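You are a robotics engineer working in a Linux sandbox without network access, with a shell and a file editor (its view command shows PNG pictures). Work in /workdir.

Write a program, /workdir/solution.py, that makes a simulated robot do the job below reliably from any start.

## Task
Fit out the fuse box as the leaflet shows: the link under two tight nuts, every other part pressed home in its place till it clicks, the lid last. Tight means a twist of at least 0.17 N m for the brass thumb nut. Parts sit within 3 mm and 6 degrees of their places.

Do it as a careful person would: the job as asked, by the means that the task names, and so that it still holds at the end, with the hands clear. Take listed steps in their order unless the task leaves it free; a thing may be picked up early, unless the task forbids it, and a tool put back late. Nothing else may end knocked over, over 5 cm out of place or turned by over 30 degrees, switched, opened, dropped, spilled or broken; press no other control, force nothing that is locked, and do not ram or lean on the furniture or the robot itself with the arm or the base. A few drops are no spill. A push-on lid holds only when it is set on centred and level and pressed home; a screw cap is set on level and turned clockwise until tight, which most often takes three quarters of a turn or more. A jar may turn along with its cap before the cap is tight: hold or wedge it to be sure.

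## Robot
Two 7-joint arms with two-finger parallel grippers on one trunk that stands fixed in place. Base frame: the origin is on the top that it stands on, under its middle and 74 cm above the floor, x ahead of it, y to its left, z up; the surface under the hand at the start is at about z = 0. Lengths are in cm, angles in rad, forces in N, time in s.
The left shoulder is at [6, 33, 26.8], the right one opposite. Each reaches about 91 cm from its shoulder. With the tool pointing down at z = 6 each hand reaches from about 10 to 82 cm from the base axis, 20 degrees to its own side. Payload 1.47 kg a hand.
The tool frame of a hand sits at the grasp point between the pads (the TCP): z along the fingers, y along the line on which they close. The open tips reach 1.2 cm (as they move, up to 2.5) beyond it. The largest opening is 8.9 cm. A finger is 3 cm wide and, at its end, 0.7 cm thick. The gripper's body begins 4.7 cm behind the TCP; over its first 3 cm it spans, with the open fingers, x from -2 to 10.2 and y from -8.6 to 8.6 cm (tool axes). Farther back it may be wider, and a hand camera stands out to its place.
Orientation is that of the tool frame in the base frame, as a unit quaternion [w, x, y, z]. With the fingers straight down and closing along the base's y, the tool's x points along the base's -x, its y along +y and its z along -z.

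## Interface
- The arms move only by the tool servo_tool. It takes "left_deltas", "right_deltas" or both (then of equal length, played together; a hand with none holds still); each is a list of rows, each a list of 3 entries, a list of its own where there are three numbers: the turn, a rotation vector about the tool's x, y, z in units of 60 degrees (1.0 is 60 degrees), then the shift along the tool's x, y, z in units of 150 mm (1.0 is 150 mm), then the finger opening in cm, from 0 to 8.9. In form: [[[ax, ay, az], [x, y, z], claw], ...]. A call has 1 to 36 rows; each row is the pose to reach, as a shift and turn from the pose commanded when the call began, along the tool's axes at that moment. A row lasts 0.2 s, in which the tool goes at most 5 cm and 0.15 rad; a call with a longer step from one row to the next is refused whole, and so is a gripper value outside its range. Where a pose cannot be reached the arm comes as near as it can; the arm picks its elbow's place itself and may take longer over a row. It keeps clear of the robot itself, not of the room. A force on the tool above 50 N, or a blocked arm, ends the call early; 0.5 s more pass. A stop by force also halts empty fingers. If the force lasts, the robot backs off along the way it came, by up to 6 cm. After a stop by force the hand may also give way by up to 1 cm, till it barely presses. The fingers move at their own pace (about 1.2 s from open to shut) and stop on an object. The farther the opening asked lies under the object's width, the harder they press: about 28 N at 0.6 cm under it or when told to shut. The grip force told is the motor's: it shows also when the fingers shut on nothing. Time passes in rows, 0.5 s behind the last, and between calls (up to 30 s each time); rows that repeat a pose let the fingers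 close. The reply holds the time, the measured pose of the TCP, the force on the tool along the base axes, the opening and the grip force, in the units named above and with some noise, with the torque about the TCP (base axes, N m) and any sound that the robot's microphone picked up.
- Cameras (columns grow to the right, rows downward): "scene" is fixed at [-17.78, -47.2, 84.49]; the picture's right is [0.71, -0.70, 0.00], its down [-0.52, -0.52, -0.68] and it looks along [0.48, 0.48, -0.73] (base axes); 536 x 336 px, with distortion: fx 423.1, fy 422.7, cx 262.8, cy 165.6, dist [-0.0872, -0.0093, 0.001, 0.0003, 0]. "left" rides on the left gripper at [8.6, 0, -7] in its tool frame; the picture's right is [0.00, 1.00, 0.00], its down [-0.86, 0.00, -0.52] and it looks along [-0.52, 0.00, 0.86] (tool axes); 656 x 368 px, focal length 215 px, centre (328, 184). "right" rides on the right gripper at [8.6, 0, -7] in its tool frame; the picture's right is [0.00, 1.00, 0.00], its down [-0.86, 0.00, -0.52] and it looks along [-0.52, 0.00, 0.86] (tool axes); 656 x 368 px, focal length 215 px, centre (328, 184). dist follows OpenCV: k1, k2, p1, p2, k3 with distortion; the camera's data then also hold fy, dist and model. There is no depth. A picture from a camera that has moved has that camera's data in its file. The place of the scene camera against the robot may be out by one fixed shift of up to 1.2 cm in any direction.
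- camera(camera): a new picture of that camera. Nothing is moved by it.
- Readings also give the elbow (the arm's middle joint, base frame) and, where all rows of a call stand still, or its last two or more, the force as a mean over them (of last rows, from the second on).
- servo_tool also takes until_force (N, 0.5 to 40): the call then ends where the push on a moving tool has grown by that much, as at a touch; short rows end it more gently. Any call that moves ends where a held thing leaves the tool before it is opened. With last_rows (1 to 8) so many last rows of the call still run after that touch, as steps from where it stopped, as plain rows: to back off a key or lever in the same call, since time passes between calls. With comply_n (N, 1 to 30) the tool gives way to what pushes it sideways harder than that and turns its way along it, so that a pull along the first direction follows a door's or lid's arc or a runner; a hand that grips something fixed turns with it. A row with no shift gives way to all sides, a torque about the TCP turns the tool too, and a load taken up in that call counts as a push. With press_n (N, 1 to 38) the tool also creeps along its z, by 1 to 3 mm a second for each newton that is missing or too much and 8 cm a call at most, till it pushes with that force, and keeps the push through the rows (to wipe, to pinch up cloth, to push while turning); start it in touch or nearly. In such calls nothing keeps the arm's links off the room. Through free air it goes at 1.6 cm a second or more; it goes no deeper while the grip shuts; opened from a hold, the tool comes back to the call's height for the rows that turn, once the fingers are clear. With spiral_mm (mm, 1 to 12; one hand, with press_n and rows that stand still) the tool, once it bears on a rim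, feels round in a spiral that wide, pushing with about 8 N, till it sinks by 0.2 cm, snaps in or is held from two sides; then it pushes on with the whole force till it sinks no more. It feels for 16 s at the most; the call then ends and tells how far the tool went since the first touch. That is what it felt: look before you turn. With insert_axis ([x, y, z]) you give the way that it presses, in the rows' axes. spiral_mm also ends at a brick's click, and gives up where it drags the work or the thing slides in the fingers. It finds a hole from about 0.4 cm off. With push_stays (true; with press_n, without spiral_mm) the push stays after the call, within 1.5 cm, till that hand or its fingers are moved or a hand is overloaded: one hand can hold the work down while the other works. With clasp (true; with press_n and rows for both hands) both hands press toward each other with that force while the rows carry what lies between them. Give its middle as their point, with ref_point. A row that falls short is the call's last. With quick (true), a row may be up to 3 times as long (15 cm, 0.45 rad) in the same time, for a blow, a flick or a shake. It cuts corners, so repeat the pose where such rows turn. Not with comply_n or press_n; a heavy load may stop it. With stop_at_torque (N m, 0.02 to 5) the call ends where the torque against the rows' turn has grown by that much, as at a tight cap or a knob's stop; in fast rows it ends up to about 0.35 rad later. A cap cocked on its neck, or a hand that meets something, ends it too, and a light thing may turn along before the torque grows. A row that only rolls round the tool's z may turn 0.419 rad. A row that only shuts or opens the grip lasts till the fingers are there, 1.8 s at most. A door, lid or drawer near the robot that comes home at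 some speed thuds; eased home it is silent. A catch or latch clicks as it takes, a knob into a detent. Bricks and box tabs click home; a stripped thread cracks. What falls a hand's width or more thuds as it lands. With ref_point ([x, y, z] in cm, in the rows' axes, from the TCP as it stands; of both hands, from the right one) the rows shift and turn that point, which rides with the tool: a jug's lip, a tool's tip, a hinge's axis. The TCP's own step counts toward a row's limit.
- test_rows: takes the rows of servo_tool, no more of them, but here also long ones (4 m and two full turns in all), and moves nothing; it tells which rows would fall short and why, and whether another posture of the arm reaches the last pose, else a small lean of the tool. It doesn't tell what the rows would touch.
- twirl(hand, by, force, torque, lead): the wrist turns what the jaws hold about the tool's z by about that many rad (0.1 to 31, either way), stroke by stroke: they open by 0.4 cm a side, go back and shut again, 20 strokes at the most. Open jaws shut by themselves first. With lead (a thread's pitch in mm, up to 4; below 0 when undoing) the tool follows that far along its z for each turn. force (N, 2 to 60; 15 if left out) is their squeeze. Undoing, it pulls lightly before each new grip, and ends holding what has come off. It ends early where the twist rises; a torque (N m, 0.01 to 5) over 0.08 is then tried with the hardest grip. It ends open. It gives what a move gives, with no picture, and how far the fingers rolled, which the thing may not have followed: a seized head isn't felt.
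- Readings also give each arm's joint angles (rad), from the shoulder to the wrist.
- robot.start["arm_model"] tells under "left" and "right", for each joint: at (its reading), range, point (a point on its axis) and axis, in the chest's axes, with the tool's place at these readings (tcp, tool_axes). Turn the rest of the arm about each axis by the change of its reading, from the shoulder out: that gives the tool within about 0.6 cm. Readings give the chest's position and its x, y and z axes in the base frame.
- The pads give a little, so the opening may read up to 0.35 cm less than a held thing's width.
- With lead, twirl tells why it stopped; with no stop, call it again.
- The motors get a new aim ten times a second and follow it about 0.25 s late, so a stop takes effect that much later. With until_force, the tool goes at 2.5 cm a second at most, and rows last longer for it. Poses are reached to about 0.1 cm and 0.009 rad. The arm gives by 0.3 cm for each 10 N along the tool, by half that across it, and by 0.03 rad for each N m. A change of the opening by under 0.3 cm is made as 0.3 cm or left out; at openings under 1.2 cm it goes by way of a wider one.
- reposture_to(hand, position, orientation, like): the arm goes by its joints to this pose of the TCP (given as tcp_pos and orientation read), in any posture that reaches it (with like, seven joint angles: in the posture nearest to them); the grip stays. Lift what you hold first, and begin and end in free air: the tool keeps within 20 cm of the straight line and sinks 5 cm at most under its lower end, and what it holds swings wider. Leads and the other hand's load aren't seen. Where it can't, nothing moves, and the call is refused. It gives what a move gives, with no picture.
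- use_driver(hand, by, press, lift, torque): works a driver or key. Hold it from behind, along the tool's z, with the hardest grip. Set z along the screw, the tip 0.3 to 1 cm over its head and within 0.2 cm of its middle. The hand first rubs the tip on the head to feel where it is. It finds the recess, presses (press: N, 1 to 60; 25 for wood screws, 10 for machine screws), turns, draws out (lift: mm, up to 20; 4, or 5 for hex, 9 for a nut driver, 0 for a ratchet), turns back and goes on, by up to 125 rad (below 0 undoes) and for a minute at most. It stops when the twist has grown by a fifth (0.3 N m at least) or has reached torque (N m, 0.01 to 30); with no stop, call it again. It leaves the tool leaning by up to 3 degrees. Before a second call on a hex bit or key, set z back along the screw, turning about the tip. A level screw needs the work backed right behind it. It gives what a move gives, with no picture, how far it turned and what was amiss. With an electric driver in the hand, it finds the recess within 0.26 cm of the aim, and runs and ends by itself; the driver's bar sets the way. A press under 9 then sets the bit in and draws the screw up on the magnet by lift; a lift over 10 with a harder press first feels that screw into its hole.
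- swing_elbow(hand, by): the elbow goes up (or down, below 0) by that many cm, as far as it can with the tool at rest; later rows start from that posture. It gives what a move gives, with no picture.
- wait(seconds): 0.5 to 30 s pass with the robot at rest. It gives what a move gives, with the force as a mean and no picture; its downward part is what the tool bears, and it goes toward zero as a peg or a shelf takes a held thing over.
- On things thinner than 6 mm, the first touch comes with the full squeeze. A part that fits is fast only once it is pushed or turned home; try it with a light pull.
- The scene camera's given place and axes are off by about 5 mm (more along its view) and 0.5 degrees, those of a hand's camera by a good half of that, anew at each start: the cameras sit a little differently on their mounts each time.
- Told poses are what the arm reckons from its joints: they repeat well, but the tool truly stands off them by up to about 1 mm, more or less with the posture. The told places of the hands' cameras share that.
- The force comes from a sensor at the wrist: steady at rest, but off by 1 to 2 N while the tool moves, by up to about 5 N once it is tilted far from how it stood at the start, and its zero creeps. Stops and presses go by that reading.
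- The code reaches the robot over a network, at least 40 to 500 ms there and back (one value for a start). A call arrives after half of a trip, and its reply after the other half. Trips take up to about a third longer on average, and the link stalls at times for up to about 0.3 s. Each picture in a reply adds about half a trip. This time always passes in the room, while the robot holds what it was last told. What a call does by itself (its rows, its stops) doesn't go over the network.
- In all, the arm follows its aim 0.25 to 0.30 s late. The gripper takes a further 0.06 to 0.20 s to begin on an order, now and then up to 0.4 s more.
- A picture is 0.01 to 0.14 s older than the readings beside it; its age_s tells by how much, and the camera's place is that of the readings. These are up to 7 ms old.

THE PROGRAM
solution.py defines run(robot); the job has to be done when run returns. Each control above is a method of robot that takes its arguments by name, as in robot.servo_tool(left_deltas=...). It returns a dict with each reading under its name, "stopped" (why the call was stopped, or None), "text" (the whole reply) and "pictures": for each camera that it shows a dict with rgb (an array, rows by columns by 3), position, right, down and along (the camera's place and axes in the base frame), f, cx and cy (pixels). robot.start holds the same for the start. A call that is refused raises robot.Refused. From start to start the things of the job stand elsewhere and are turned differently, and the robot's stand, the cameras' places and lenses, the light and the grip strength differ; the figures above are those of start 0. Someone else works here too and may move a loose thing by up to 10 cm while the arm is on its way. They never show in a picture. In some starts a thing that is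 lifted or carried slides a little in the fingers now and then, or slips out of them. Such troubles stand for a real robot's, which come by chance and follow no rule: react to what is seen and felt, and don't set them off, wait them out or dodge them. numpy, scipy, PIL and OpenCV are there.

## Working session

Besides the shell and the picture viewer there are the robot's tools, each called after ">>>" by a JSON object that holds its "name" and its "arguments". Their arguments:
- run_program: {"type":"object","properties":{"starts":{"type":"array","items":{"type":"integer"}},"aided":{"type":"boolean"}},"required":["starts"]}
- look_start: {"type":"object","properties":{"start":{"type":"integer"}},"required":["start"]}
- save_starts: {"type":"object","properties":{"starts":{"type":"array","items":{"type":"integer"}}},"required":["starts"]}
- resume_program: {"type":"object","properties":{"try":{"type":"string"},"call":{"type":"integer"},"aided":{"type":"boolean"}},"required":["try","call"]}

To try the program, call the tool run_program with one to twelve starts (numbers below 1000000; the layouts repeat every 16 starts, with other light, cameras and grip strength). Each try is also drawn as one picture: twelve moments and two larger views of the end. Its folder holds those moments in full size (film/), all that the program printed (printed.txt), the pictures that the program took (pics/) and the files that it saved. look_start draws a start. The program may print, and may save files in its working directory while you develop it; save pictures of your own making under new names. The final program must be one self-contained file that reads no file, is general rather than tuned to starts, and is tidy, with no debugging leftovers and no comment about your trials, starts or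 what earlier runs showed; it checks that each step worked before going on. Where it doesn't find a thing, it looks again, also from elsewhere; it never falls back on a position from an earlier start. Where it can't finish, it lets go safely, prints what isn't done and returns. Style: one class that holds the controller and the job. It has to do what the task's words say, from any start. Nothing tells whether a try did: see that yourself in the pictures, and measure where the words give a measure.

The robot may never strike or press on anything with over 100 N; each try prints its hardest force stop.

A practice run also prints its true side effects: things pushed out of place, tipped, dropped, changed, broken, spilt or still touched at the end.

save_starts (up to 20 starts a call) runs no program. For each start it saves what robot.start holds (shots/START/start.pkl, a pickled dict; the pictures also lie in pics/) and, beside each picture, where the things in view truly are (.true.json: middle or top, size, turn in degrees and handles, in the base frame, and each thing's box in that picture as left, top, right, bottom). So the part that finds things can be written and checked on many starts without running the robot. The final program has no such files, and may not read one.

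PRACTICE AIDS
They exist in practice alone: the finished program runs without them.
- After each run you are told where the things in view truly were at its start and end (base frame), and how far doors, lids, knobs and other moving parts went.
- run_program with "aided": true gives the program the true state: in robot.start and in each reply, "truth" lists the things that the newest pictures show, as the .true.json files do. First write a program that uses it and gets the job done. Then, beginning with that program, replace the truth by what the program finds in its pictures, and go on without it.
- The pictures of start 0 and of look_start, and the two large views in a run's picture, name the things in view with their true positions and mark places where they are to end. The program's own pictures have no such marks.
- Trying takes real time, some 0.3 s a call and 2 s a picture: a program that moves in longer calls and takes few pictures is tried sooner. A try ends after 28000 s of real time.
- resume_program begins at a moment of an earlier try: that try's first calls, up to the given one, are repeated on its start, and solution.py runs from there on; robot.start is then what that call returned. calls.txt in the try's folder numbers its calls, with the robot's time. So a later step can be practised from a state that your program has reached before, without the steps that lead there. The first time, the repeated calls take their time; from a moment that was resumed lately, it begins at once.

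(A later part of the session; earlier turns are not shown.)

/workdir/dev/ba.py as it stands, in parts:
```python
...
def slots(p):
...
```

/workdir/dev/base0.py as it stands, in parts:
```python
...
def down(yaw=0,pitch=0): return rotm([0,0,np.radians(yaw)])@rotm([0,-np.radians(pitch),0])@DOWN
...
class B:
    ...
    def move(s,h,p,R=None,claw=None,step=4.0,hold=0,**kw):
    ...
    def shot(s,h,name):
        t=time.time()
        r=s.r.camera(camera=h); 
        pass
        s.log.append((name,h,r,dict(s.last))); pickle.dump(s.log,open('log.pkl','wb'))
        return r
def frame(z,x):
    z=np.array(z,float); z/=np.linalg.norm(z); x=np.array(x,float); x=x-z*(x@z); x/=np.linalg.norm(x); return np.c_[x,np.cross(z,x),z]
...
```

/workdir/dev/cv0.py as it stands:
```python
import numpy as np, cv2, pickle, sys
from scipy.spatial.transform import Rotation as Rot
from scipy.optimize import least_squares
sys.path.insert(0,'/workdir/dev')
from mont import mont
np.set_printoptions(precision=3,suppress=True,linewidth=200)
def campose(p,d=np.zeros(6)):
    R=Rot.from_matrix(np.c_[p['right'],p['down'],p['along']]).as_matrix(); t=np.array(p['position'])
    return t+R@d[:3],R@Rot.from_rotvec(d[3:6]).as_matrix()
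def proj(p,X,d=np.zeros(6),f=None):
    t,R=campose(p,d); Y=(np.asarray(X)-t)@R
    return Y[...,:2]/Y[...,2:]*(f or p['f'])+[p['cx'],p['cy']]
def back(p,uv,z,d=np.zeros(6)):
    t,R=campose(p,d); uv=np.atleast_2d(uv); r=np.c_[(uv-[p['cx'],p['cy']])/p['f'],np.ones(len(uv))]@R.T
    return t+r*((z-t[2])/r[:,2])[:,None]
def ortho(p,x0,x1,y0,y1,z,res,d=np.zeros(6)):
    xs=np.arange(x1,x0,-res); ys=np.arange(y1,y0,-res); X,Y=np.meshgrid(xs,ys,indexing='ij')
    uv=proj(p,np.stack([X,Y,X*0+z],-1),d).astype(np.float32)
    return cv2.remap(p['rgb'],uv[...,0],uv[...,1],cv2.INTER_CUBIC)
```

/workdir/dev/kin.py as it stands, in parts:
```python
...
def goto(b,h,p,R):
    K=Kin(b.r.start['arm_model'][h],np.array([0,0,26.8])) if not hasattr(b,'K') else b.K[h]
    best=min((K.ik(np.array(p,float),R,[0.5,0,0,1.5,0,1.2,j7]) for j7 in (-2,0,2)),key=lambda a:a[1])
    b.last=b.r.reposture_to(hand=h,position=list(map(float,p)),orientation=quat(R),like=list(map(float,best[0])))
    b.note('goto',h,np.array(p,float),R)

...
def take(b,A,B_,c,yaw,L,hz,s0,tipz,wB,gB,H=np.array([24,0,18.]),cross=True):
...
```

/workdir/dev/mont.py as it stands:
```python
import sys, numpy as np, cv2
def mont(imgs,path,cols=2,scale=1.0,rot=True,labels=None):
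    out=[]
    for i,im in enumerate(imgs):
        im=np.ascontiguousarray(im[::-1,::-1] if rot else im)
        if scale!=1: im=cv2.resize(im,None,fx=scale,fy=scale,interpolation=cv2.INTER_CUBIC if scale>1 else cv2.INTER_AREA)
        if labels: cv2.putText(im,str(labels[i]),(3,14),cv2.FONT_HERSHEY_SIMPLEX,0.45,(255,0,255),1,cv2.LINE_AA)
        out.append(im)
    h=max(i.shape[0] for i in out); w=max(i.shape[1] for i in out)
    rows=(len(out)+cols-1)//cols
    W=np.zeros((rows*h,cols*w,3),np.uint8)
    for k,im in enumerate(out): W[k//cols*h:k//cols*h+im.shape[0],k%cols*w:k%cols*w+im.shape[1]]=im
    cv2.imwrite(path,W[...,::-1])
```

>>> {"name": "resume_program", "arguments": {"try": "004_start0", "call": 68}}

```text
start 0: the program ran to its end; ended at 142 s after 10 calls; force stops 0; side effects: fb green1 is still touched; picture: runs/007_start0/film.png
truly, at the start (base frame, cm): copper link middle [18.3, 30.5, 0.8], turned -32.0 degrees; brass thumb nut middle [29.8, 21.4, 0.8], turned -161.0 degrees; brass thumb nut middle [26.3, 45.8, 0.8], turned -143.0 degrees; brown relay middle [36.9, -38.3, 1.4], turned -52.0 degrees; white relay middle [49.0, -8.0, 1.4], turned -95.0 degrees; round flasher middle [18.2, -20.5, 1.4], turned -172.0 degrees; black relay middle [53.7, -25.0, 1.4], turned -124.0 degrees; purple relay middle [51.0, 4.8, 1.4], turned -80.0 degrees; red fuse middle [37.5, -31.3, 0.5], turned 98.0 degrees; yellow fuse middle [15.6, -12.3, 0.5], turned -18.0 degrees; green fuse middle [20.5, -5.8, 0.5], turned -5.0 degrees; blue fuse middle [49.7, -15.7, 0.5], turned 91.0 degrees; orange fuse middle [17.8, 6.5, 0.5], turned -134.0 degrees; green fuse middle [44.9, 1.6, 1.0], turned 0.0 degrees; yellow fuse middle [13.6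, -3.4, 0.5], turned -142.0 degrees; red fuse middle [62.9, -24.5, 0.5], turned -133.0 degrees
truly, at the end (base frame, cm): copper link middle [18.3, 30.5, 0.8], turned -32.0 degrees; brass thumb nut middle [29.8, 21.4, 0.8], turned -161.0 degrees; brass thumb nut middle [26.3, 45.8, 0.8], turned -143.0 degrees; brown relay middle [36.9, -38.3, 1.4], turned -52.0 degrees; white relay middle [49.0, -8.0, 1.4], turned -95.0 degrees; black relay middle [53.7, -25.0, 1.4], turned -124.0 degrees; purple relay middle [51.0, 4.8, 1.4], turned -80.0 degrees; red fuse middle [37.5, -31.3, 0.5], turned 98.0 degrees; yellow fuse middle [15.6, -12.3, 0.5], turned -18.0 degrees; green fuse middle [35.3, 7.0, 4.1], turned -90.0 degrees; blue fuse middle [49.7, -15.7, 0.5], turned 91.0 degrees; orange fuse middle [17.8, 6.5, 0.5], turned -134.0 degrees; green fuse middle [44.9, 1.6, 1.0], turned 0.0 degrees; orange fuse middle [19.8, -42.1, 0.5], turned 125.0 degrees; yellow fuse middle [13.6, -3.4, 0.5], turned -142.0 degrees; red fuse middle [62.9, -24.5, 0.5], turned -133.0 degrees
move r [35.3   7.02  9.48] err [0.04 0.09 0.06] [0.3 0.3 0.3] F [-0.1, -0.1, -0.2] w 0.88 28.1 t 117.8
move r [35.3   7.02  9.48] err [ 0.04 -0.14 -0.08] [-0.1  0.  -0.3] F [0.2, -0.1, 0.0] w 0.88 28.5 t 119.0
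move r [35.3   7.02  9.48] err [0.06 0.04 0.06] [0.  0.  0.2] F [0.3, 0.1, -0.1] w 0.88 27.5 t 120.3
move r [35.3   7.02  6.88] err [0.02 0.   1.32] [-0.1  0.   0.2] F [0.5, -0.1, 0.2] w 0.88 28.3 t 124.3 stopped in row 15 (right hand): the force on the tool changed by as much as was asked; the commanded pose now lies on the row's line, as far along as the tool got
press r [35.3   7.02  8.48] err [ 0.04  0.02 -0.32] [-0.2 -0.1  0.2] F [0.7, -3.0, 5.1] w 0.88 28.3 t 126.9
press r [35.3   7.02  8.48] err [ 0.08  0.01 -0.68] [-0.2 -0.1  0.1] F [-0.6, -4.3, 9.7] w 0.88 27.9 t 129.5
press r [35.3   7.02  8.48] err [ 0.1   0.05 -0.84] [-0.2 -0.1  0.1] F [-2.3, -6.3, 15.5] w 0.92 28.0 t 132.3
press r [35.3   7.02  8.48] err [ 0.12  0.04 -1.24] [-0.2 -0.1  0.1] F [-3.7, -8.1, 19.9] w 0.92 27.7 t 135.0 heard: snap
press r [35.3   7.02  8.48] err [ 0.12  0.06 -1.25] [-0.2 -0.2  0.1] F [-4.4, -9.4, 25.0] w 0.92 28.0 t 137.6
pull r [35.3   7.02  8.48] err [ 0.1  -0.01 -1.2 ] [ 0.2 -0.6  0. ] F [5.0, 3.0, -7.8] w 0.88 28.2 t 142.0
```

```bash
cd /workdir/dev
cat > ba3.py <<'E'
from cv0 import *
L=[l for r in ('003','004') for l in pickle.load(open(f'/workdir/runs/{r}_start0/log.pkl','rb')) if l[0].startswith('box') and '_12_' not in l[0]]
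def model(g):
    x0,y0,yaw,z,pf,px,xr,yr,pr,dr,zr=g
    P=[[px*i,pf*j,z] for i in range(2) for j in range(6)]+[[xr,yr+pr*j+s*dr,zr] for j in range(5) for s in(-1,1)]
    return np.array(P)@Rot.from_rotvec([0,0,yaw]).as_matrix().T+[x0,y0,0]
res_=0.04
def tmpl(l):
    X,Y=np.meshgrid(np.arange(-40,41)*res_,np.arange(-13,14)*res_,indexing='ij')
    d=np.maximum(abs(X)-l,abs(Y)-0.2); return np.exp(-(d/0.11)**2).astype(np.float32)
def meas(p,P,d,f):
    im=p['rgb'].astype(np.float32); g=np.sqrt(im[...,0]+im[...,1]); out=[];ok=[]
    for k,c in enumerate(P):
        X,Y=np.meshgrid(np.arange(-50,51)*res_,np.arange(-23,24)*res_,indexing='ij')
        uv=proj(p,c+np.stack([X,Y,0*X],-1),d,f).astype(np.float32)
        pa=cv2.remap(g,uv[...,0],uv[...,1],cv2.INTER_CUBIC)
        s=cv2.matchTemplate(pa,tmpl(1.3 if k<12 else 1.1),cv2.TM_CCOEFF_NORMED); i,j=np.unravel_index(s.argmax(),s.shape)
        good=s.max()>0.75 and 0<i<20 and 0<j<20
        if good:
            di=0.5*(s[i-1,j]-s[i+1,j])/(s[i-1,j]-2*s[i,j]+s[i+1,j]); dj=0.5*(s[i,j-1]-s[i,j+1])/(s[i,j-1]-2*s[i,j]+s[i,j+1])
            c=c+[(i+di-10)*res_,(j+dj-10)*res_,0]
        out.append(proj(p,c,d,f)); ok.append(good)
    return np.array(ok),np.array(out)
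x=np.load('cal0.npy'); x=np.r_[x,0,0,0]
obs=[(h,r['pictures'][h]) for n,h,r,_ in L]; N=len(obs)
cam=lambda x,h:(x[:6],215.1+x[12]) if h=='left' else (x[6:12],215.1+x[24])
M=[meas(p,model(x[13:24]),*cam(x,h)) for h,p in obs]; print([m[0].sum() for m in M])
for fitf in (0,1):
    x=np.r_[x[:27],np.zeros(6*N)]
    def res(x):
        P=model(x[13:24]); r=[]
        for k,((h,p),(ok,uv)) in enumerate(zip(obs,M)):
            d,f=cam(x,h); e=x[27+6*k:33+6*k]; q=proj(p,P[ok],d+e,f); c=np.array([p['cx'],p['cy']])
            rr=((q-c)**2).sum(1,keepdims=True)/f**2; q=c+(q-c)*(1+x[25]*rr)+x[26]
            r.append((q-uv[ok]).ravel()/0.2); r.append(e/[.04,.04,.04,.001,.001,.001])
        return np.concatenate(r+[x[[12,24,25,26]]*(1-fitf)*1000])
    s=least_squares(res,x,loss='soft_l1'); x=s.x; print(np.median(abs(s.fun)),s.cost)
    print(x[:6],x[6:12],x[[12,24,25,26]],'\n',x[13:24]); print(x[27:].reshape(-1,6).std(0))
    np.save(f'cal{fitf+1}.npy',x)
E
python3 ba3.py
```

```text
[np.int64(21), np.int64(19), np.int64(20), np.int64(19), np.int64(21), np.int64(16), np.int64(21), np.int64(22), np.int64(22), np.int64(21), np.int64(21), np.int64(19), np.int64(21), np.int64(19), np.int64(21), np.int64(18), np.int64(21), np.int64(22), np.int64(22), np.int64(22), np.int64(22), np.int64(22), np.int64(22), np.int64(22), np.int64(22), np.int64(22), np.int64(22), np.int64(22), np.int64(22), np.int64(22), np.int64(22), np.int64(22), np.int64(22), np.int64(22)]
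0.23227244532904479 246.08234602358732
[ 0.289  0.11   0.526  0.002 -0.    -0.002] [ 0.025  0.12   0.487  0.006 -0.     0.005] [ 0.  0.  0. -0.] 
 [30.501 -0.23  -0.001  3.556  2.401  4.793  9.193 -4.803  4.001  0.799  3.555]
[0.041 0.037 0.023 0.001 0.    0.   ]
0.21402161165738676 238.23463581604324
[ 0.259  0.078  0.556  0.003 -0.001 -0.003] [-0.006  0.088  0.522  0.007 -0.001  0.004] [-0.156 -0.212  0.    -0.491] 
 [30.504 -0.232  0.     3.532  2.402  4.796  9.198 -4.804  4.003  0.799  3.53 ]
[0.039 0.037 0.023 0.001 0.    0.   ]
```

```bash
cd /workdir/dev; cat > tomo.py <<'E'
from cv0 import *
import scipy.ndimage as ni
x=np.load('cal2.npy'); 
L=[l for r in ('003','004') for l in pickle.load(open(f'/workdir/runs/{r}_start0/log.pkl','rb')) if l[0].startswith('box') and '_12_' not in l[0]]
V=[]
for k,(n,h,r,_) in enumerate(L):
    p=dict(r['pictures'][h]); p['cx']-=.5;p['cy']-=.5; V.append((p,(x[:6] if h=='left' else x[6:12])+x[27+6*k:33+6*k]))
for r in ('002','004','003'):
  for l in pickle.load(open(f'/workdir/runs/{r}_start0/log.pkl','rb')):
    if not l[0].startswith('box_') and l[1]!='scene':
        p=dict(l[2]['pictures'][l[1]]); p['cx']-=.5;p['cy']-=.5; V.append((p,(x[:6] if l[1]=='left' else x[6:12])))
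O=np.array([35.0,2.97,0])
def section(ax,lo,hi,a0,a1,z0,z1,res=0.04,top=6):
    us=np.arange(lo,hi,res); zs=np.arange(z1,z0,-res); S=[]
    for p,d in V:
        g=np.log(p['rgb'].astype(np.float32)+15); G=np.sqrt((cv2.Scharr(g,-1,1,0)**2+cv2.Scharr(g,-1,0,1)**2).sum(2))/32
        acc=[]
        for a in np.linspace(a0,a1,9):
            U,Z=np.meshgrid(us,zs); X=np.stack([U,U*0+a,Z] if ax==0 else [U*0+a,U,Z],-1)+O
            t,R=campose(p,d); uv=proj(p,X,d).astype(np.float32); uv[((X-t)@R)[...,2]<1]=-9
            acc.append(cv2.remap(G,uv[...,0],uv[...,1],cv2.INTER_LINEAR))
        S.append(np.minimum(np.median(acc,0),0.12))
    S=np.mean(S,0); S=S-ni.gaussian_filter(S,8)
    mx=(S==ni.maximum_filter(S,9))&(S>0.22*S.max()); i,j=np.nonzero(mx); o=np.argsort(-S[i,j])[:top]
    print(ax,[(round(float(us[j[k]]),2),round(float(zs[i[k]]),2),int(100*S[i[k],j[k]]/S.max())) for k in o])
if __name__=='__main__':
    section(0,-10,-6.3,-9,9,-.5,4.5); section(0,6.3,10,-9,9,-.5,4.5)
    section(1,-13,-9,-6,2,-.5,4.5); section(1,9.3,13,-6,2,-.5,4.5)
    print('racks')
    section(0,-12,3,-30,-18,-.5,3.5); section(0,3,14,-30,-18,-.5,3.5)
    section(1,-18,-13,-7,0,-.5,3.5); section(1,-38,-30,-7,0,-.5,3.5);section(1,-18,-13,6.5,9,-.5,3.5); section(1,-42,-32,6.5,9,-.5,3.5)
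    print('rims'); section(1,3,7.4,-0.8,1.4,3,4.6,0.02,10); section(0,2.4,7,-1,1,3,4.6,0.02,10)
E
python3 tomo.py
```

```text
0 [(-9.08, 0.78, 100), (-7.4, 2.22, 72), (-7.28, 2.58, 71), (-6.88, 3.54, 65), (-7.0, 3.22, 62), (-6.32, 3.46, 36)]
0 [(6.3, 4.18, 100), (8.7, 1.14, 80), (8.94, 0.7, 74), (9.06, 0.26, 69), (8.22, 1.9, 68), (6.66, 3.62, 65)]
1 [(-9.84, 3.62, 100), (-10.6, 2.9, 70), (-12.44, 0.7, 53), (-11.68, 1.7, 32), (-9.04, 2.9, 29), (-11.28, 0.46, 26)]
1 [(12.42, 0.86, 100), (9.3, 4.26, 67), (10.06, 3.38, 56), (10.38, 2.74, 40), (10.5, 2.42, 38), (10.5, 2.06, 37)]
racks
0 [(-9.12, 1.62, 100), (0.84, 1.7, 99), (2.0, 0.26, 64), (-5.2, 2.02, 52), (-8.16, 0.34, 50), (-7.72, 0.34, 48)]
0 [(6.76, 1.7, 100), (11.04, 1.7, 86), (9.72, 2.06, 69), (6.72, -0.06, 68), (8.4, 1.1, 57), (7.64, 2.22, 57)]
1 [(-18.0, 2.1, 99), (-18.0, 0.42, 87), (-16.96, 2.98, 65), (-16.28, 3.5, 57), (-13.04, -0.1, 56), (-16.92, 1.42, 54)]
1 [(-33.8, 1.62, 99), (-33.92, -0.46, 98), (-31.12, 1.5, 93), (-37.08, -0.46, 92), (-30.68, -0.46, 88), (-32.0, 1.18, 79)]
1 [(-17.0, 1.7, 100), (-18.0, 1.9, 76), (-16.92, 0.02, 75), (-16.84, 2.86, 41), (-15.2, 3.22, 41), (-13.04, -0.1, 38)]
1 [(-32.72, 1.3, 100), (-33.4, 2.06, 80), (-33.96, 1.86, 75), (-33.6, 1.7, 69), (-32.04, 2.9, 68), (-34.84, 1.1, 64)]
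rims
1 [(7.16, 4.1, 100), (5.52, 3.78, 99), (3.18, 3.76, 91), (4.8, 4.02, 85), (3.24, 4.1, 71), (4.88, 3.64, 66), (3.28, 3.58, 64), (4.8, 3.46, 60), (4.68, 4.48, 47), (5.82, 4.6, 43)]
0 [(2.94, 3.56, 100), (6.4, 4.16, 71), (2.9, 4.02, 64), (2.4, 3.3, 56), (6.68, 3.6, 54), (6.76, 3.4, 54), (3.04, 3.08, 53), (2.4, 3.06, 52), (2.4, 3.7, 42), (2.86, 4.5, 39)]
```

```bash
cd /workdir; cat dev/base0.py dev/kin.py > solution.py; cat >> solution.py <<'E'
def orbit(b,h,name,c,views):
    for yaw,pitch,d in views:
        R=down(yaw,pitch); p=np.array(c)-R@[-0.518,0,0.855]*d-R@[8.6,0,-7]
        try:
            goto(b,h,p+[0,0,8],R); b.move(h,p,R); b.shot(h,f'{name}')
        except b.r.Refused as e: print('refused',e)
def run(robot):
    b=B(robot); b.note=lambda *a:None
    b.move('right',[30,-40,30])
    orbit(b,'left','link',[18.3,30.5,0.8],[(238,-10,14),(148,10,14),(-32,10,14)])
    orbit(b,'left','nut',[29.8,21.4,0.8],[(0,15,13),(180,15,13)])
    orbit(b,'left','lid',[44,34,3],[(-15,-15,22),(-15,15,22),(75,15,22),(-105,15,22)])
    orbit(b,'left','stud',[33,-4.5,5],[(-90,20,15),(0,20,15),(180,20,15)])
    goto(b,'left',[25,35,30],down())
    orbit(b,'right','puller',[28.5,-29.5,3],[(0,20,15),(90,20,15),(-90,20,15),(180,20,15)])
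    orbit(b,'right','flasher',[18.2,-20.5,1.4],[(8,20,14),(98,0,14),(188,20,14)])
    orbit(b,'right','relay',[49,-8,1.4],[(85,10,14),(-5,0,14),(-95,10,14)])
    orbit(b,'right','fuse',[20.5,-5.8,0.45],[(85,0,13),(175,0,13),(-5,0,13)])
    orbit(b,'right','racks',[35,-23,1],[(0,-25,24),(90,-20,24)])
E
```

```text
(no output)
```

>>> {"name": "run_program", "arguments": {"starts": [0]}}

```text
start 0: the program ran to its end; ended at 165 s after 77 calls; force stops 0; side effects: none; picture: runs/008_start0/film.png
truly, at the start (base frame, cm): copper link middle [18.3, 30.5, 0.8], turned -32.0 degrees; brass thumb nut middle [29.8, 21.4, 0.8], turned -161.0 degrees; brass thumb nut middle [26.3, 45.8, 0.8], turned -143.0 degrees; brown relay middle [36.9, -38.3, 1.4], turned -52.0 degrees; white relay middle [49.0, -8.0, 1.4], turned -95.0 degrees; round flasher middle [18.2, -20.5, 1.4], turned -172.0 degrees; black relay middle [53.7, -25.0, 1.4], turned -124.0 degrees; purple relay middle [51.0, 4.8, 1.4], turned -80.0 degrees; red fuse middle [37.5, -31.3, 0.5], turned 98.0 degrees; yellow fuse middle [15.6, -12.3, 0.5], turned -18.0 degrees; green fuse middle [20.5, -5.8, 0.5], turned -5.0 degrees; blue fuse middle [49.7, -15.7, 0.5], turned 91.0 degrees; orange fuse middle [17.8, 6.5, 0.5], turned -134.0 degrees; green fuse middle [44.9, 1.6, 1.0], turned 0.0 degrees; yellow fuse middle [13.6, -3.4, 0.5], turned -142.0 degrees; red fuse middle [62.9, -24.5, 0.5], turned -133.0 degrees
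truly, at the end (base frame, cm): copper link middle [18.3, 30.5, 0.8], turned -32.0 degrees; brass thumb nut middle [23.4, 19.8, 0.8], turned -164.0 degrees; brass thumb nut middle [26.3, 45.8, 0.8], turned -143.0 degrees; brown relay middle [36.9, -38.3, 1.4], turned -52.0 degrees; round flasher middle [18.2, -20.5, 1.4], turned -172.0 degrees; black relay middle [53.7, -25.0, 1.4], turned -124.0 degrees; red fuse middle [37.5, -31.3, 0.5], turned 98.0 degrees; yellow fuse middle [15.6, -12.3, 0.5], turned -18.0 degrees; green fuse middle [20.5, -5.8, 0.5], turned -5.0 degrees; blue fuse middle [49.7, -15.7, 0.5], turned 91.0 degrees; orange fuse middle [17.8, 6.5, 0.5], turned -134.0 degrees; green fuse middle [44.9, 1.6, 1.0], turned 0.0 degrees; orange fuse middle [19.8, -42.1, 0.5], turned 125.0 degrees; yellow fuse middle [13.6, -3.4, 0.5], turned -142.0 degrees; red fuse middle [62.9, -24.5, 0.5], turned -133.0 degrees; blue fuse middle [39.0, -17.9, 0.5], turned 39.0 degrees
refused it found no way there; nothing moved
refused it found no way there; nothing moved
refused it found no way there; nothing moved
```

```bash
cd /workdir; python3 - <<'E'
import sys,glob; sys.path.insert(0,'/workdir/dev')
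from mont import *
import pickle
L=pickle.load(open('runs/008_start0/log.pkl','rb'))
S=[(i,l) for i,l in enumerate(L) if l[0] not in('lid','racks')]
mont([r['pictures'][h]['rgb'][124:244,258:398] for i,(n,h,r,_) in S],'/workdir/v/a.png',6,2.2,labels=[f'{i} {l[0]}' for i,l in S])
S=[(i,l) for i,l in enumerate(L) if l[0] in('lid',)]
mont([r['pictures'][h]['rgb'][40:330,130:530] for i,(n,h,r,_) in S],'/workdir/v/b.png',4,1.1,labels=[f'{i} {l[0]}' for i,l in S])
E
```

```text
(no output)
```

View /workdir/v/a.png

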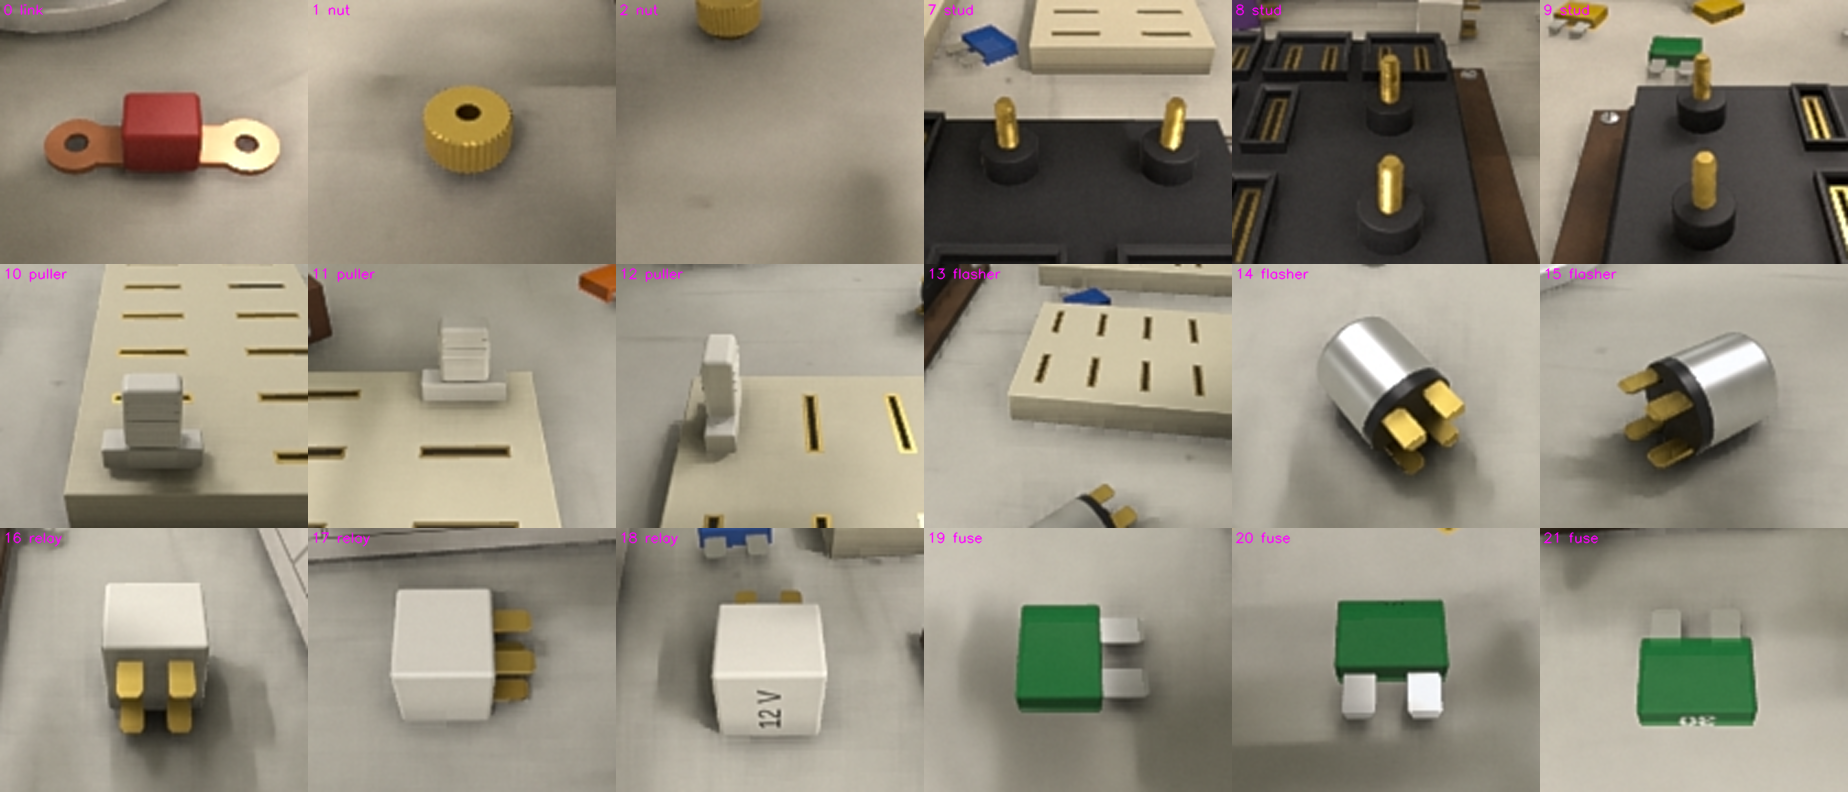

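View /workdir/v/b.png

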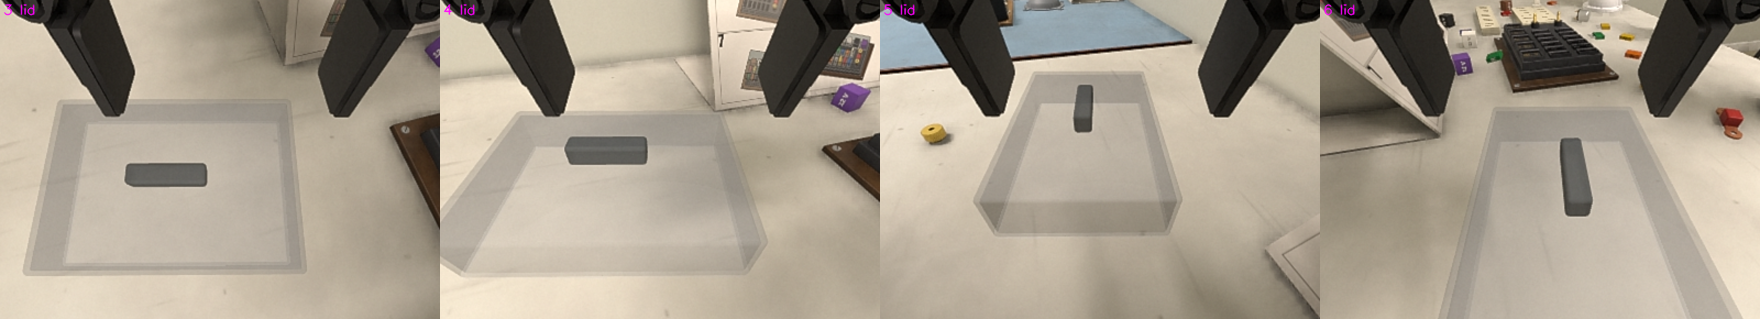

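```bash
cd /workdir/dev
cat > dims.py <<'E'
from cv0 import *
x=np.load('cal2.npy')
L=pickle.load(open('/workdir/runs/008_start0/log.pkl','rb'))
def view(i):
    n,h,r,_=L[i]; p=dict(r['pictures'][h]); p['cx']-=.5;p['cy']-=.5
    return p,(x[:6] if h=='left' else x[6:12])
def plane(i,o,ex,ey,rx,ry,res=0.02):
    p,d=view(i); X,Y=np.meshgrid(np.arange(*rx,res),np.arange(ry[1],ry[0],-res))
    uv=proj(p,np.array(o)+X[...,None]*ex+Y[...,None]*ey,d).astype(np.float32)
    im=cv2.remap(p['rgb'],uv[...,0],uv[...,1],cv2.INTER_CUBIC)
    for a in np.arange(np.ceil(rx[0]*2),rx[1]*2)/2:
        for b in np.arange(np.ceil(ry[0]*2),ry[1]*2)/2:
            cv2.circle(im,(int(round((a-rx[0])/res)),int(round((ry[1]-b)/res))),2 if a%1==0 and b%1==0 else 1,(0,255,255) if a==0 or b==0 else (255,0,255),-1)
    return im
def tri(obs):
    def res(X): return np.concatenate([proj(view(i)[0],X,view(i)[1])-uv for i,uv in obs])
    s=least_squares(res,[30,0,3.]); return s.x,np.abs(s.fun).max()
if __name__=='__main__':
    X,Y,Z=np.eye(3); u=lambda a:np.array([np.cos(np.radians(a)),np.sin(np.radians(a)),0])
    O=np.array([35,2.97,0])
    ims=[plane(0,[18.3,30.5,0.25],u(58),u(148),(-4,4),(-2,2.5)),
     plane(7,O+[-2.5,-7.6,3.5],-X,Z,(-4,4),(-.7,3.8)),
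     plane(8,O+[-4.6,-7.6,3.5],-Y,Z,(-4,4),(-.7,3.8)),
     plane(9,O+[0.2,-7.6,3.5],Y,Z,(-4,4),(-.7,3.8)),
     plane(10,O+[-6.5,-32.1,1.6],X,Z,(-4,4),(-.7,3.8)),
     plane(11,O+[-6.5,-32.9,1.6],-X,Z,(-4,4),(-.7,3.8)),
     plane(1,[29.8,21.4,0],-Y,Z,(-4,4),(-1,3.5)),
     plane(17,[49,-8,2.8],u(-95),u(-5),(-4,4),(-2.2,2.3)),
     plane(19,[20.5,-5.8,0.9],u(-5),u(85),(-4,4),(-2.2,2.3)),
     plane(16,np.array([49,-8,1.4])+u(-95)*0.65,u(-5),Z,(-4,4),(-2.2,2.3)),
     plane(16,[49,-8,2.2],u(-95),u(-5),(-4,4),(-2.2,2.3)),
     plane(20,[20.5,-5.8,0.45],u(-5),u(85),(-4,4),(-2.2,2.3))]
    mont(ims,'../v/a.png',4,1,False)
    # lid handle and outline
    ims=[plane(i,[44,35.5,z],-Y,X,(-16,16),(-13,13),0.06) for i,z in((3,0),(3,4.6),(4,4.6))]
    mont(ims,'../v/b.png',3,1,False)
E
python3 dims.py
```

```text
(no output)
```

View /workdir/v/a.png

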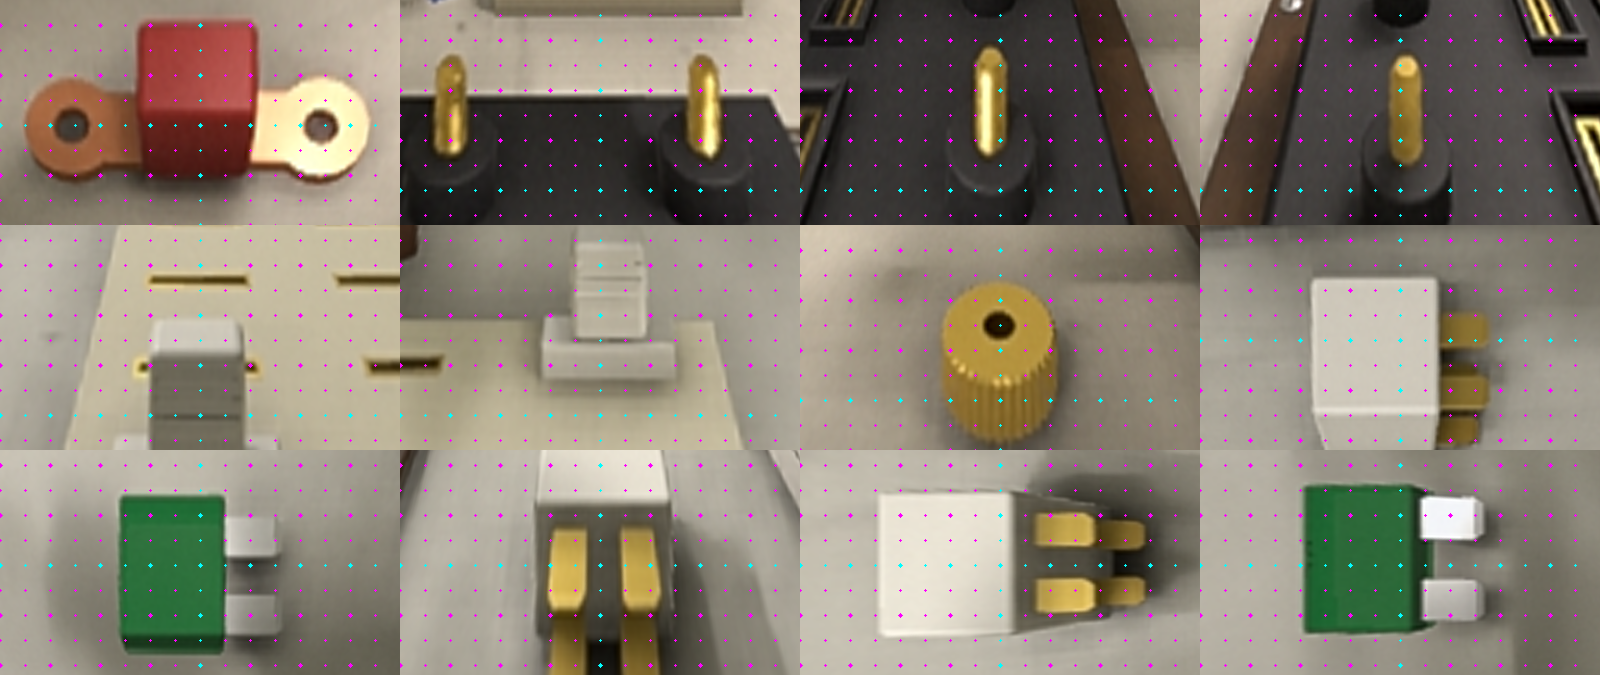

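```bash
mkdir -p /workdir/src; cd /workdir/src; cat > a_geom.py <<'E'
"""Fit out the fuse box with two arms.

Loose parts lie on their sides. One hand picks a part up by its edges and hands it to the
other, which takes it by its top and presses it into its socket. Everything is found by fitting
solid models to pictures of the hand cameras, which are calibrated on the box at the start.

Lengths are in cm. A pose is a 4 x 4 matrix. A part's own frame has its origin in the middle of
its top, z toward its pins and x along its socket's slots.
"""
import itertools
from types import SimpleNamespace

import cv2
import numpy as np
from scipy.optimize import least_squares
from scipy.spatial.transform import Rotation

HANDS = ("left", "right")
SIDE = {"left": 1.0, "right": -1.0}
OTHER = {"left": "right", "right": "left"}
X, Y, Z = np.eye(3)


# ---------------------------------------------------------------------------------- poses

def pose(rotation=None, position=None):
    result = np.eye(4)
    if rotation is not None:
        result[:3, :3] = rotation
    if position is not None:
        result[:3, 3] = position
    return result


def shift(x=0.0, y=0.0, z=0.0):
    return pose(position=(x, y, z))


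def turn(axis, degrees):
    return pose(cv2.Rodrigues(np.asarray(axis, float) * np.radians(degrees))[0])


def nudge(change):
    """The pose made of a shift and a rotation vector."""
    return pose(cv2.Rodrigues(np.array(change[3:6], float))[0], change[:3])


def inverse(frame):
    return pose(frame[:3, :3].T, -frame[:3, :3].T @ frame[:3, 3])


def place(frame, points):
    return np.asarray(points, float) @ frame[:3, :3].T + frame[:3, 3]


def unit(vector):
    vector = np.asarray(vector, float)
    return vector / np.maximum(np.linalg.norm(vector, axis=-1, keepdims=True), 1e-9)


def axes(z_axis, x_hint, position=None):
    """The pose with this z whose x is as near to the hint as it can be."""
    z_axis = unit(z_axis)
    y_axis = unit(np.cross(z_axis, x_hint))
    return pose(np.column_stack([np.cross(y_axis, z_axis), y_axis, z_axis]), position)


def rotation_vector(frame):
    return Rotation.from_matrix(frame[:3, :3]).as_rotvec()


def gap(first, second):
    """Distance and angle (degrees) between two poses."""
    cosine = (np.trace(first[:3, :3].T @ second[:3, :3]) - 1) / 2
    return np.linalg.norm(first[:3, 3] - second[:3, 3]), np.degrees(np.arccos(np.clip(cosine, -1, 1)))


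DOWN = turn(Y, 180)
CAMERA = shift(8.6, 0, -7) @ axes((-0.518, 0, 0.855), Y)


def upright(position, yaw=0.0, pitch=0.0):
    """A tool pose with the fingers down; pitch swings them forward, away from the camera."""
    return shift(*position) @ turn(Z, yaw) @ turn(Y, -pitch) @ DOWN


def looking_at(target, distance, yaw, slant):
    """The tool pose whose camera sees the target from that far, slanted from straight above."""
    tool = upright(target, yaw, slant - 31.2)
    return shift(*(-tool[:3, :3] @ (CAMERA[:3, 3] + distance * CAMERA[:3, 2]))) @ tool


# --------------------------------------------------------------------------------- solids

def prism(outline, z_range, material=None, smooth=False):
    """A convex solid along z over a counterclockwise outline."""
    outline = np.asarray(outline, float)
    sides = np.roll(outline, -1, axis=0) - outline
    normals = unit(np.column_stack([sides[:, 1], -sides[:, 0], np.zeros(len(sides))]))
    offsets = np.r_[(normals[:, :2] * outline).sum(1), -z_range[0], z_range[1]]
    corners = np.vstack([np.column_stack([outline, np.full(len(outline), z)]) for z in z_range])
    return SimpleNamespace(normals=np.vstack([normals, -Z, Z]), offsets=offsets, corners=corners,
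                           material=material, smooth=smooth)


def block(x_range, y_range, z_range, material=None):
    (x0, x1), (y0, y1) = sorted(x_range), sorted(y_range)
    return prism([(x0, y0), (x1, y0), (x1, y1), (x0, y1)], sorted(z_range), material)


def slab(width, depth, z_range, material=None, x=0.0, y=0.0):
    return block((x - width / 2, x + width / 2), (y - depth / 2, y + depth / 2), z_range, material)


def rod(radius, z_range, material=None, x=0.0, y=0.0, sides=16):
    angles = np.arange(sides) * 2 * np.pi / sides
    outline = np.column_stack([x + radius * np.cos(angles), y + radius * np.sin(angles)])
    return prism(outline, z_range, material, smooth=True)


def moved(solids, frame):
    result = []
    for solid in solids:
        normals = solid.normals @ frame[:3, :3].T
        result.append(SimpleNamespace(
            normals=normals, offsets=solid.offsets + normals @ frame[:3, 3],
            corners=place(frame, solid.corners), material=solid.material, smooth=solid.smooth))
    return result


def clearance(points, solids):
    """For each point, a lower bound of its distance to the solids (below 0 inside one)."""
    result = np.full(len(points), 99.0)
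    for solid in solids:
        result = np.minimum(result, (points @ solid.normals.T - solid.offsets).max(1))
    return result


def hidden(points, eye, solids, beyond=False):
    """Whether a solid lies between the eye and each point (or anywhere on that ray)."""
    rays = points - eye
    limit = np.inf if beyond else 1 - 0.03 / np.linalg.norm(rays, axis=1)
    result = np.zeros(len(points), bool)
    for solid in solids:
        rate = rays @ solid.normals.T
        rate[np.abs(rate) < 1e-9] = 1e-9
        cut = (solid.offsets - solid.normals @ eye) / rate
        enter = np.where(rate < 0, cut, 0).max(1)
        leave = np.where(rate > 0, cut, np.inf).min(1)
        result |= (enter < leave) & (enter < limit)
    return result


def spaced(start, end, step):
    """The middles of equal pieces of a line, and the length of one piece."""
    length = np.linalg.norm(end - start)
    count = max(1, round(length / step))
    return start + (end - start) * ((np.arange(count) + 0.5) / count)[:, None], length / count


def face_samples(solid, step):
    """Rows of point, normal and area that cover a prism."""
    count = len(solid.corners) // 2
    low, high = solid.corners[:count], solid.corners[count:]
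    rows = []
    for i in range(count):
        line, width = spaced(low[i], low[(i + 1) % count], step)
        rises, height = spaced(np.zeros(3), high[i] - low[i], step)
        rows += [[*(p + rise), *solid.normals[i], width * height] for p in line for rise in rises]
    least, size = low.min(0), np.ptp(low, axis=0)
    line, width = spaced(least, least + X * size[0], step)
    across, depth = spaced(np.zeros(3), Y * size[1], step)
    for point in (p + offset for p in line for offset in across):
        if (solid.normals[:count] @ point < solid.offsets[:count]).all():
            rows.append([*point, *-Z, width * depth])
            rows.append([*(point + high[0] - low[0]), *Z, width * depth])
    return np.array(rows)


def edge_samples(solid, step):
    """Rows of point, direction, both faces' normals, length and sharpness along a prism's edges."""
    count = len(solid.corners) // 2
    low, high = solid.corners[:count], solid.corners[count:]
    rows = []
    for i in range(count):
        j = (i + 1) % count
        for start, end, other, sharp in ((low[i], low[j], -Z, True), (high[i], high[j], Z, True),
                                         (low[j], high[j], solid.normals[j], not solid.smooth)):
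            line, length = spaced(start, end, step)
            rows += [[*p, *unit(end - start), *solid.normals[i], *other, length, sharp] for p in line]
    return np.array(rows)


def shape(solids, step=0.4, **properties):
    """A model of a thing: its solids, with samples of their faces and edges by material."""
    layers = {}
    for solid in solids:
        others = [other for other in solids if other is not solid]
        faces, edges = face_samples(solid, step), edge_samples(solid, step)
        layers.setdefault(solid.material, []).append(
            (faces[clearance(faces[:, :3], others) > 0.01], edges[clearance(edges[:, :3], others) > 0.01]))
    layers = {material: [np.vstack(rows) for rows in zip(*found)] for material, found in layers.items()}
    corners = np.vstack([solid.corners for solid in solids])
    return SimpleNamespace(solids=solids, layers=layers, corners=corners,
                           middle=(corners.min(0) + corners.max(0)) / 2, **properties)


# ------------------------------------------------------------------------------ the robot

def tip_reach(opening):
    """How far the fingertips reach beyond the TCP; they swing on links."""
    return np.sqrt(5.5 ** 2 - (opening / 2 - 0.9) ** 2) - 3.0


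def finger_solids(opening):
    inner, tip = opening / 2, tip_reach(opening)
    pieces = ((1.5, 0.0, 0.7, 0.0, 5.2), (0.65, 0.7, 1.3, 0.9, 4.2), (1.5, 0.4, 1.9, 3.9, 6.0),
              (1.0, 1.2, 3.5, 5.0, 8.0))
    return [block((-half, half), (side * (inner + y0), side * (inner + y1)), (tip - z0, tip - z1), "black")
            for side in (-1, 1) for half, y0, y1, z0, z1 in pieces]


def hand_solids(opening):
    return finger_solids(opening) + [slab(4.0, 7.0, (-7.7, -4.7)), slab(7.0, 11.0, (-15.0, -7.7)),
                                     slab(3.6, 3.6, (-10.2, -6.2), x=9.3)]


def hand_spheres(opening):
    """Rows of centre and radius that cover a hand, finely at the fingertips."""
    inner, tip = opening / 2, tip_reach(opening)
    rows = []
    for side in (-1, 1):
        rows += [(x, side * (inner + y), tip - z, 0.0) for x in np.linspace(-1.5, 1.5, 7) for y in (0, 0.35, 0.7)
                 for z in (0, 0.45, 0.9, 1.5, 2.2, 3.0)]
        rows += [(x, side * (inner + 1.3), tip - z, 0.0) for x in (-0.65, 0, 0.65) for z in (0.9, 1.5, 2.2, 3.0)]
        rows += [(x, side * (inner + 1.1), tip - 4.6, 0.8) for x in (-0.8, 0.8)]
        rows += [(0, side * (inner + 2.6), tip - 6.1, 1.1), (0, side * (inner / 2 + 5), -7.3, 1.4),
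                 (0, side * 1.5, -6.7, 2.1), (0, side * 2.0, -10.5, 3.9), (0, side * 5.5, -12.5, 2.3)]
    rows += [(9.2, 0, -8.0, 2.4), (6.5, 0, -10.8, 1.3), (0, 0, -15, 4.3), (0, 0, -20, 4.5), (0, 0, -25, 5.0)]
    return np.array(rows)


def arm_chain(model, chest):
    """An arm's joints in the base frame."""
    low, high = np.array(model["range"]).T
    joint_axes = unit(model["axis"])
    return SimpleNamespace(
        at=np.array(model["at"]), low=low + 0.08, high=high - 0.08, axes=joint_axes,
        points=np.array(model["point"]) + chest, cross=np.cross(np.eye(3), joint_axes[:, None]),
        tool=axes(model["tool_axes"][2], model["tool_axes"][0], np.array(model["tcp"]) + chest))


def forward(chain, angles):
    """The tool's pose, and each joint's point and axis."""
    change = (angles - chain.at)[:, None, None]
    turns = np.eye(3) + np.sin(change) * chain.cross + (1 - np.cos(change)) * chain.cross @ chain.cross
    rotation, position = np.eye(3), np.zeros(3)
    points, joint_axes = np.empty((7, 3)), np.empty((7, 3))
    for i in range(7):
        points[i], joint_axes[i] = rotation @ chain.points[i] + position, rotation @ chain.axes[i]
        rotation = rotation @ turns[i]
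        position = points[i] - rotation @ chain.points[i]
    return pose(rotation, position) @ chain.tool, points, joint_axes


def converge(chain, target, angles, low, high):
    """Damped least squares toward the target with the elbow kept up; the angles and what is left."""
    for _ in range(40):
        tool, points, joint_axes = forward(chain, angles)
        error = np.r_[(target[:3, 3] - tool[:3, 3]) / 30, rotation_vector(target @ inverse(tool))]
        jacobian = np.vstack([np.cross(joint_axes, tool[:3, 3] - points).T / 30, joint_axes.T])
        free = np.ones(7)
        for _ in range(2):
            active = jacobian * free
            solver = active.T @ np.linalg.inv(active @ active.T + 3e-4 * np.eye(6))
            wish = -0.5 * angles * (np.arange(7) == 2) * free
            step = solver @ (error - active @ wish) + wish
            free = free * ~(((angles >= high) & (step > 0)) | ((angles <= low) & (step < 0)))
        angles = np.clip(angles + step * min(1.0, 0.5 / max(np.abs(step).max(), 1e-9)), low, high)
        if np.abs(step).max() < 3e-3:
            break
    return angles, np.linalg.norm(error)


def posture(chain, side, target):
    """Joint angles with the elbow up that reach the target, or None."""
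    wrist = place(target, (0, 0, -22)) - chain.points[0]
    angles = np.array([-side * np.arctan2(wrist[1], wrist[0]), 0.0, 0.0, 1.9, 0.0, 1.2, 0.0])
    roll = forward(chain, angles)[0][:3, :3].T @ target[:3, 0]
    angles[6] = side * -np.arctan2(roll[1], roll[0])
    endless = np.r_[np.zeros(6), 9.0]
    angles, _ = converge(chain, target, angles, chain.low - endless, chain.high + endless)
    angles[6] = (angles[6] + np.pi) % (2 * np.pi) - np.pi
    margin = np.r_[np.zeros(6), 0.1]
    angles, error = converge(chain, target, angles, chain.low + margin, chain.high - margin)
    return angles if error < 4e-3 else None


def arm_spheres(chain, angles):
    """Spheres over the upper arm, and spheres over the forearm and wrist."""
    _, points, _ = forward(chain, angles)
    upper = [(*(points[1] + share * (points[3] - points[1])), 7.5) for share in (0, 0.33, 0.66, 1)]
    fore = [(*(points[3] + share * (points[4] - points[3])), 7.0) for share in (0.25, 0.5, 0.75, 1)]
    return np.array(upper), np.array(fore)


def sphere_gap(first, second):
    distances = np.linalg.norm(first[:, None, :3] - second[None, :, :3], axis=2)
    return (distances - first[:, None, 3] - second[None, :, 3]).min()


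def carried(frame, spheres):
    return np.column_stack([place(frame, spheres[:, :3]), spheres[:, 3]])


def room_left(spheres, solids):
    """The least distance of the spheres from the solids."""
    return (clearance(spheres[:, :3], solids) - spheres[:, 3]).min()


ROBOT_SOLIDS = [rod(5.2, (0, 11)), slab(14.0, 5.0, (7, 12), x=-1.5), slab(14.0, 5.0, (10, 80), x=-5.0)] + [
    solid for y in (-33, 33) for solid in (rod(6.6, (0, 1.5), x=6, y=y), rod(5.0, (0, 18), x=6, y=y),
                                           rod(8.0, (18, 33), x=6, y=y), slab(8, 6, (0, 6), x=-1, y=y))]


E
cd ..; python3 - <<'E'
exec(open('src/a_geom.py').read())
import pickle,time,sys
sys.path.insert(0,'dev'); from mont import mont
np.set_printoptions(precision=2,suppress=True,linewidth=200)
S=pickle.load(open('shots/0/start.pkl','rb'))
print([tip_reach(w) for w in (8.9,4.2,2.9,0.9,0)])
for h in HANDS:
    ch=arm_chain(S['arm_model'][h],np.array(S['chest position']))
    t=time.time()
    for yaw in (0,45,90,135,180,225,270,315):
        for p in ([35,0,8],):
            T=upright(p,yaw*SIDE[h]); q=posture(ch,SIDE[h],T); print(h,yaw,q) if h=='left' or yaw<90 else 0
    print((time.time()-t)/8)
x=np.load('dev/cal2.npy')
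L=pickle.load(open('runs/003_start0/log.pkl','rb')); ims=[]
for n,h,r,last in L:
    if n in('grip8.9b','grip0.9a','grip4.0c','far') and h=='right':
        p=r['pictures'][h]; C=pose(np.c_[p['right'],p['down'],p['along']],p['position'])@nudge(x[6:12])
        q=last['left_orientation']; T=pose(Rotation.from_quat(q[1:]+q[:1]).as_matrix(),last['left_tcp_pos'])
        im=cv2.resize((255*(p['rgb']/255.)**0.6).astype(np.uint8),None,fx=2,fy=2,interpolation=cv2.INTER_CUBIC)
        for s in carried(inverse(C)@T,hand_spheres(last['left_gripper_width'])):
            cv2.circle(im,tuple(int(2*v) for v in s[:2]/s[2]*215.1+[328,184]),int(2*s[3]/s[2]*215.1),(255,0,255),1)
        ims.append(im[170:680,330:1000] if n!='far' else im[150:660,20:690])
mont(ims,'v/a.png',2,1)
E
```

```text
[np.float64(1.2008927622589933), np.float64(2.3674947601278564), np.float64(2.4724309040864103), np.float64(2.4815599969351787), np.float64(2.4258639865002145)]
left 0 [ 0.85  0.14  0.    2.34 -0.    0.66 -2.29]
left 45 [ 0.85  0.14  0.    2.34 -0.    0.66 -1.51]
left 90 [ 0.85  0.14  0.    2.34 -0.    0.66 -0.72]
left 135 [ 0.85  0.14  0.    2.34 -0.    0.66  0.06]
left 180 [ 0.85  0.14  0.    2.35 -0.    0.66  0.85]
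left 225 [ 0.85  0.14  0.    2.35 -0.    0.66  1.64]
left 270 [ 0.85  0.14  0.    2.35 -0.    0.66  2.42]
left 315 [ 0.85  0.14  0.    2.34 -0.    0.66 -2.87]
0.0015281736850738525
right 0 [ 0.85  0.14  0.    2.35  0.    0.66 -2.29]
right 45 [ 0.85  0.14  0.    2.35  0.    0.66 -1.51]
0.0011464357376098633
```

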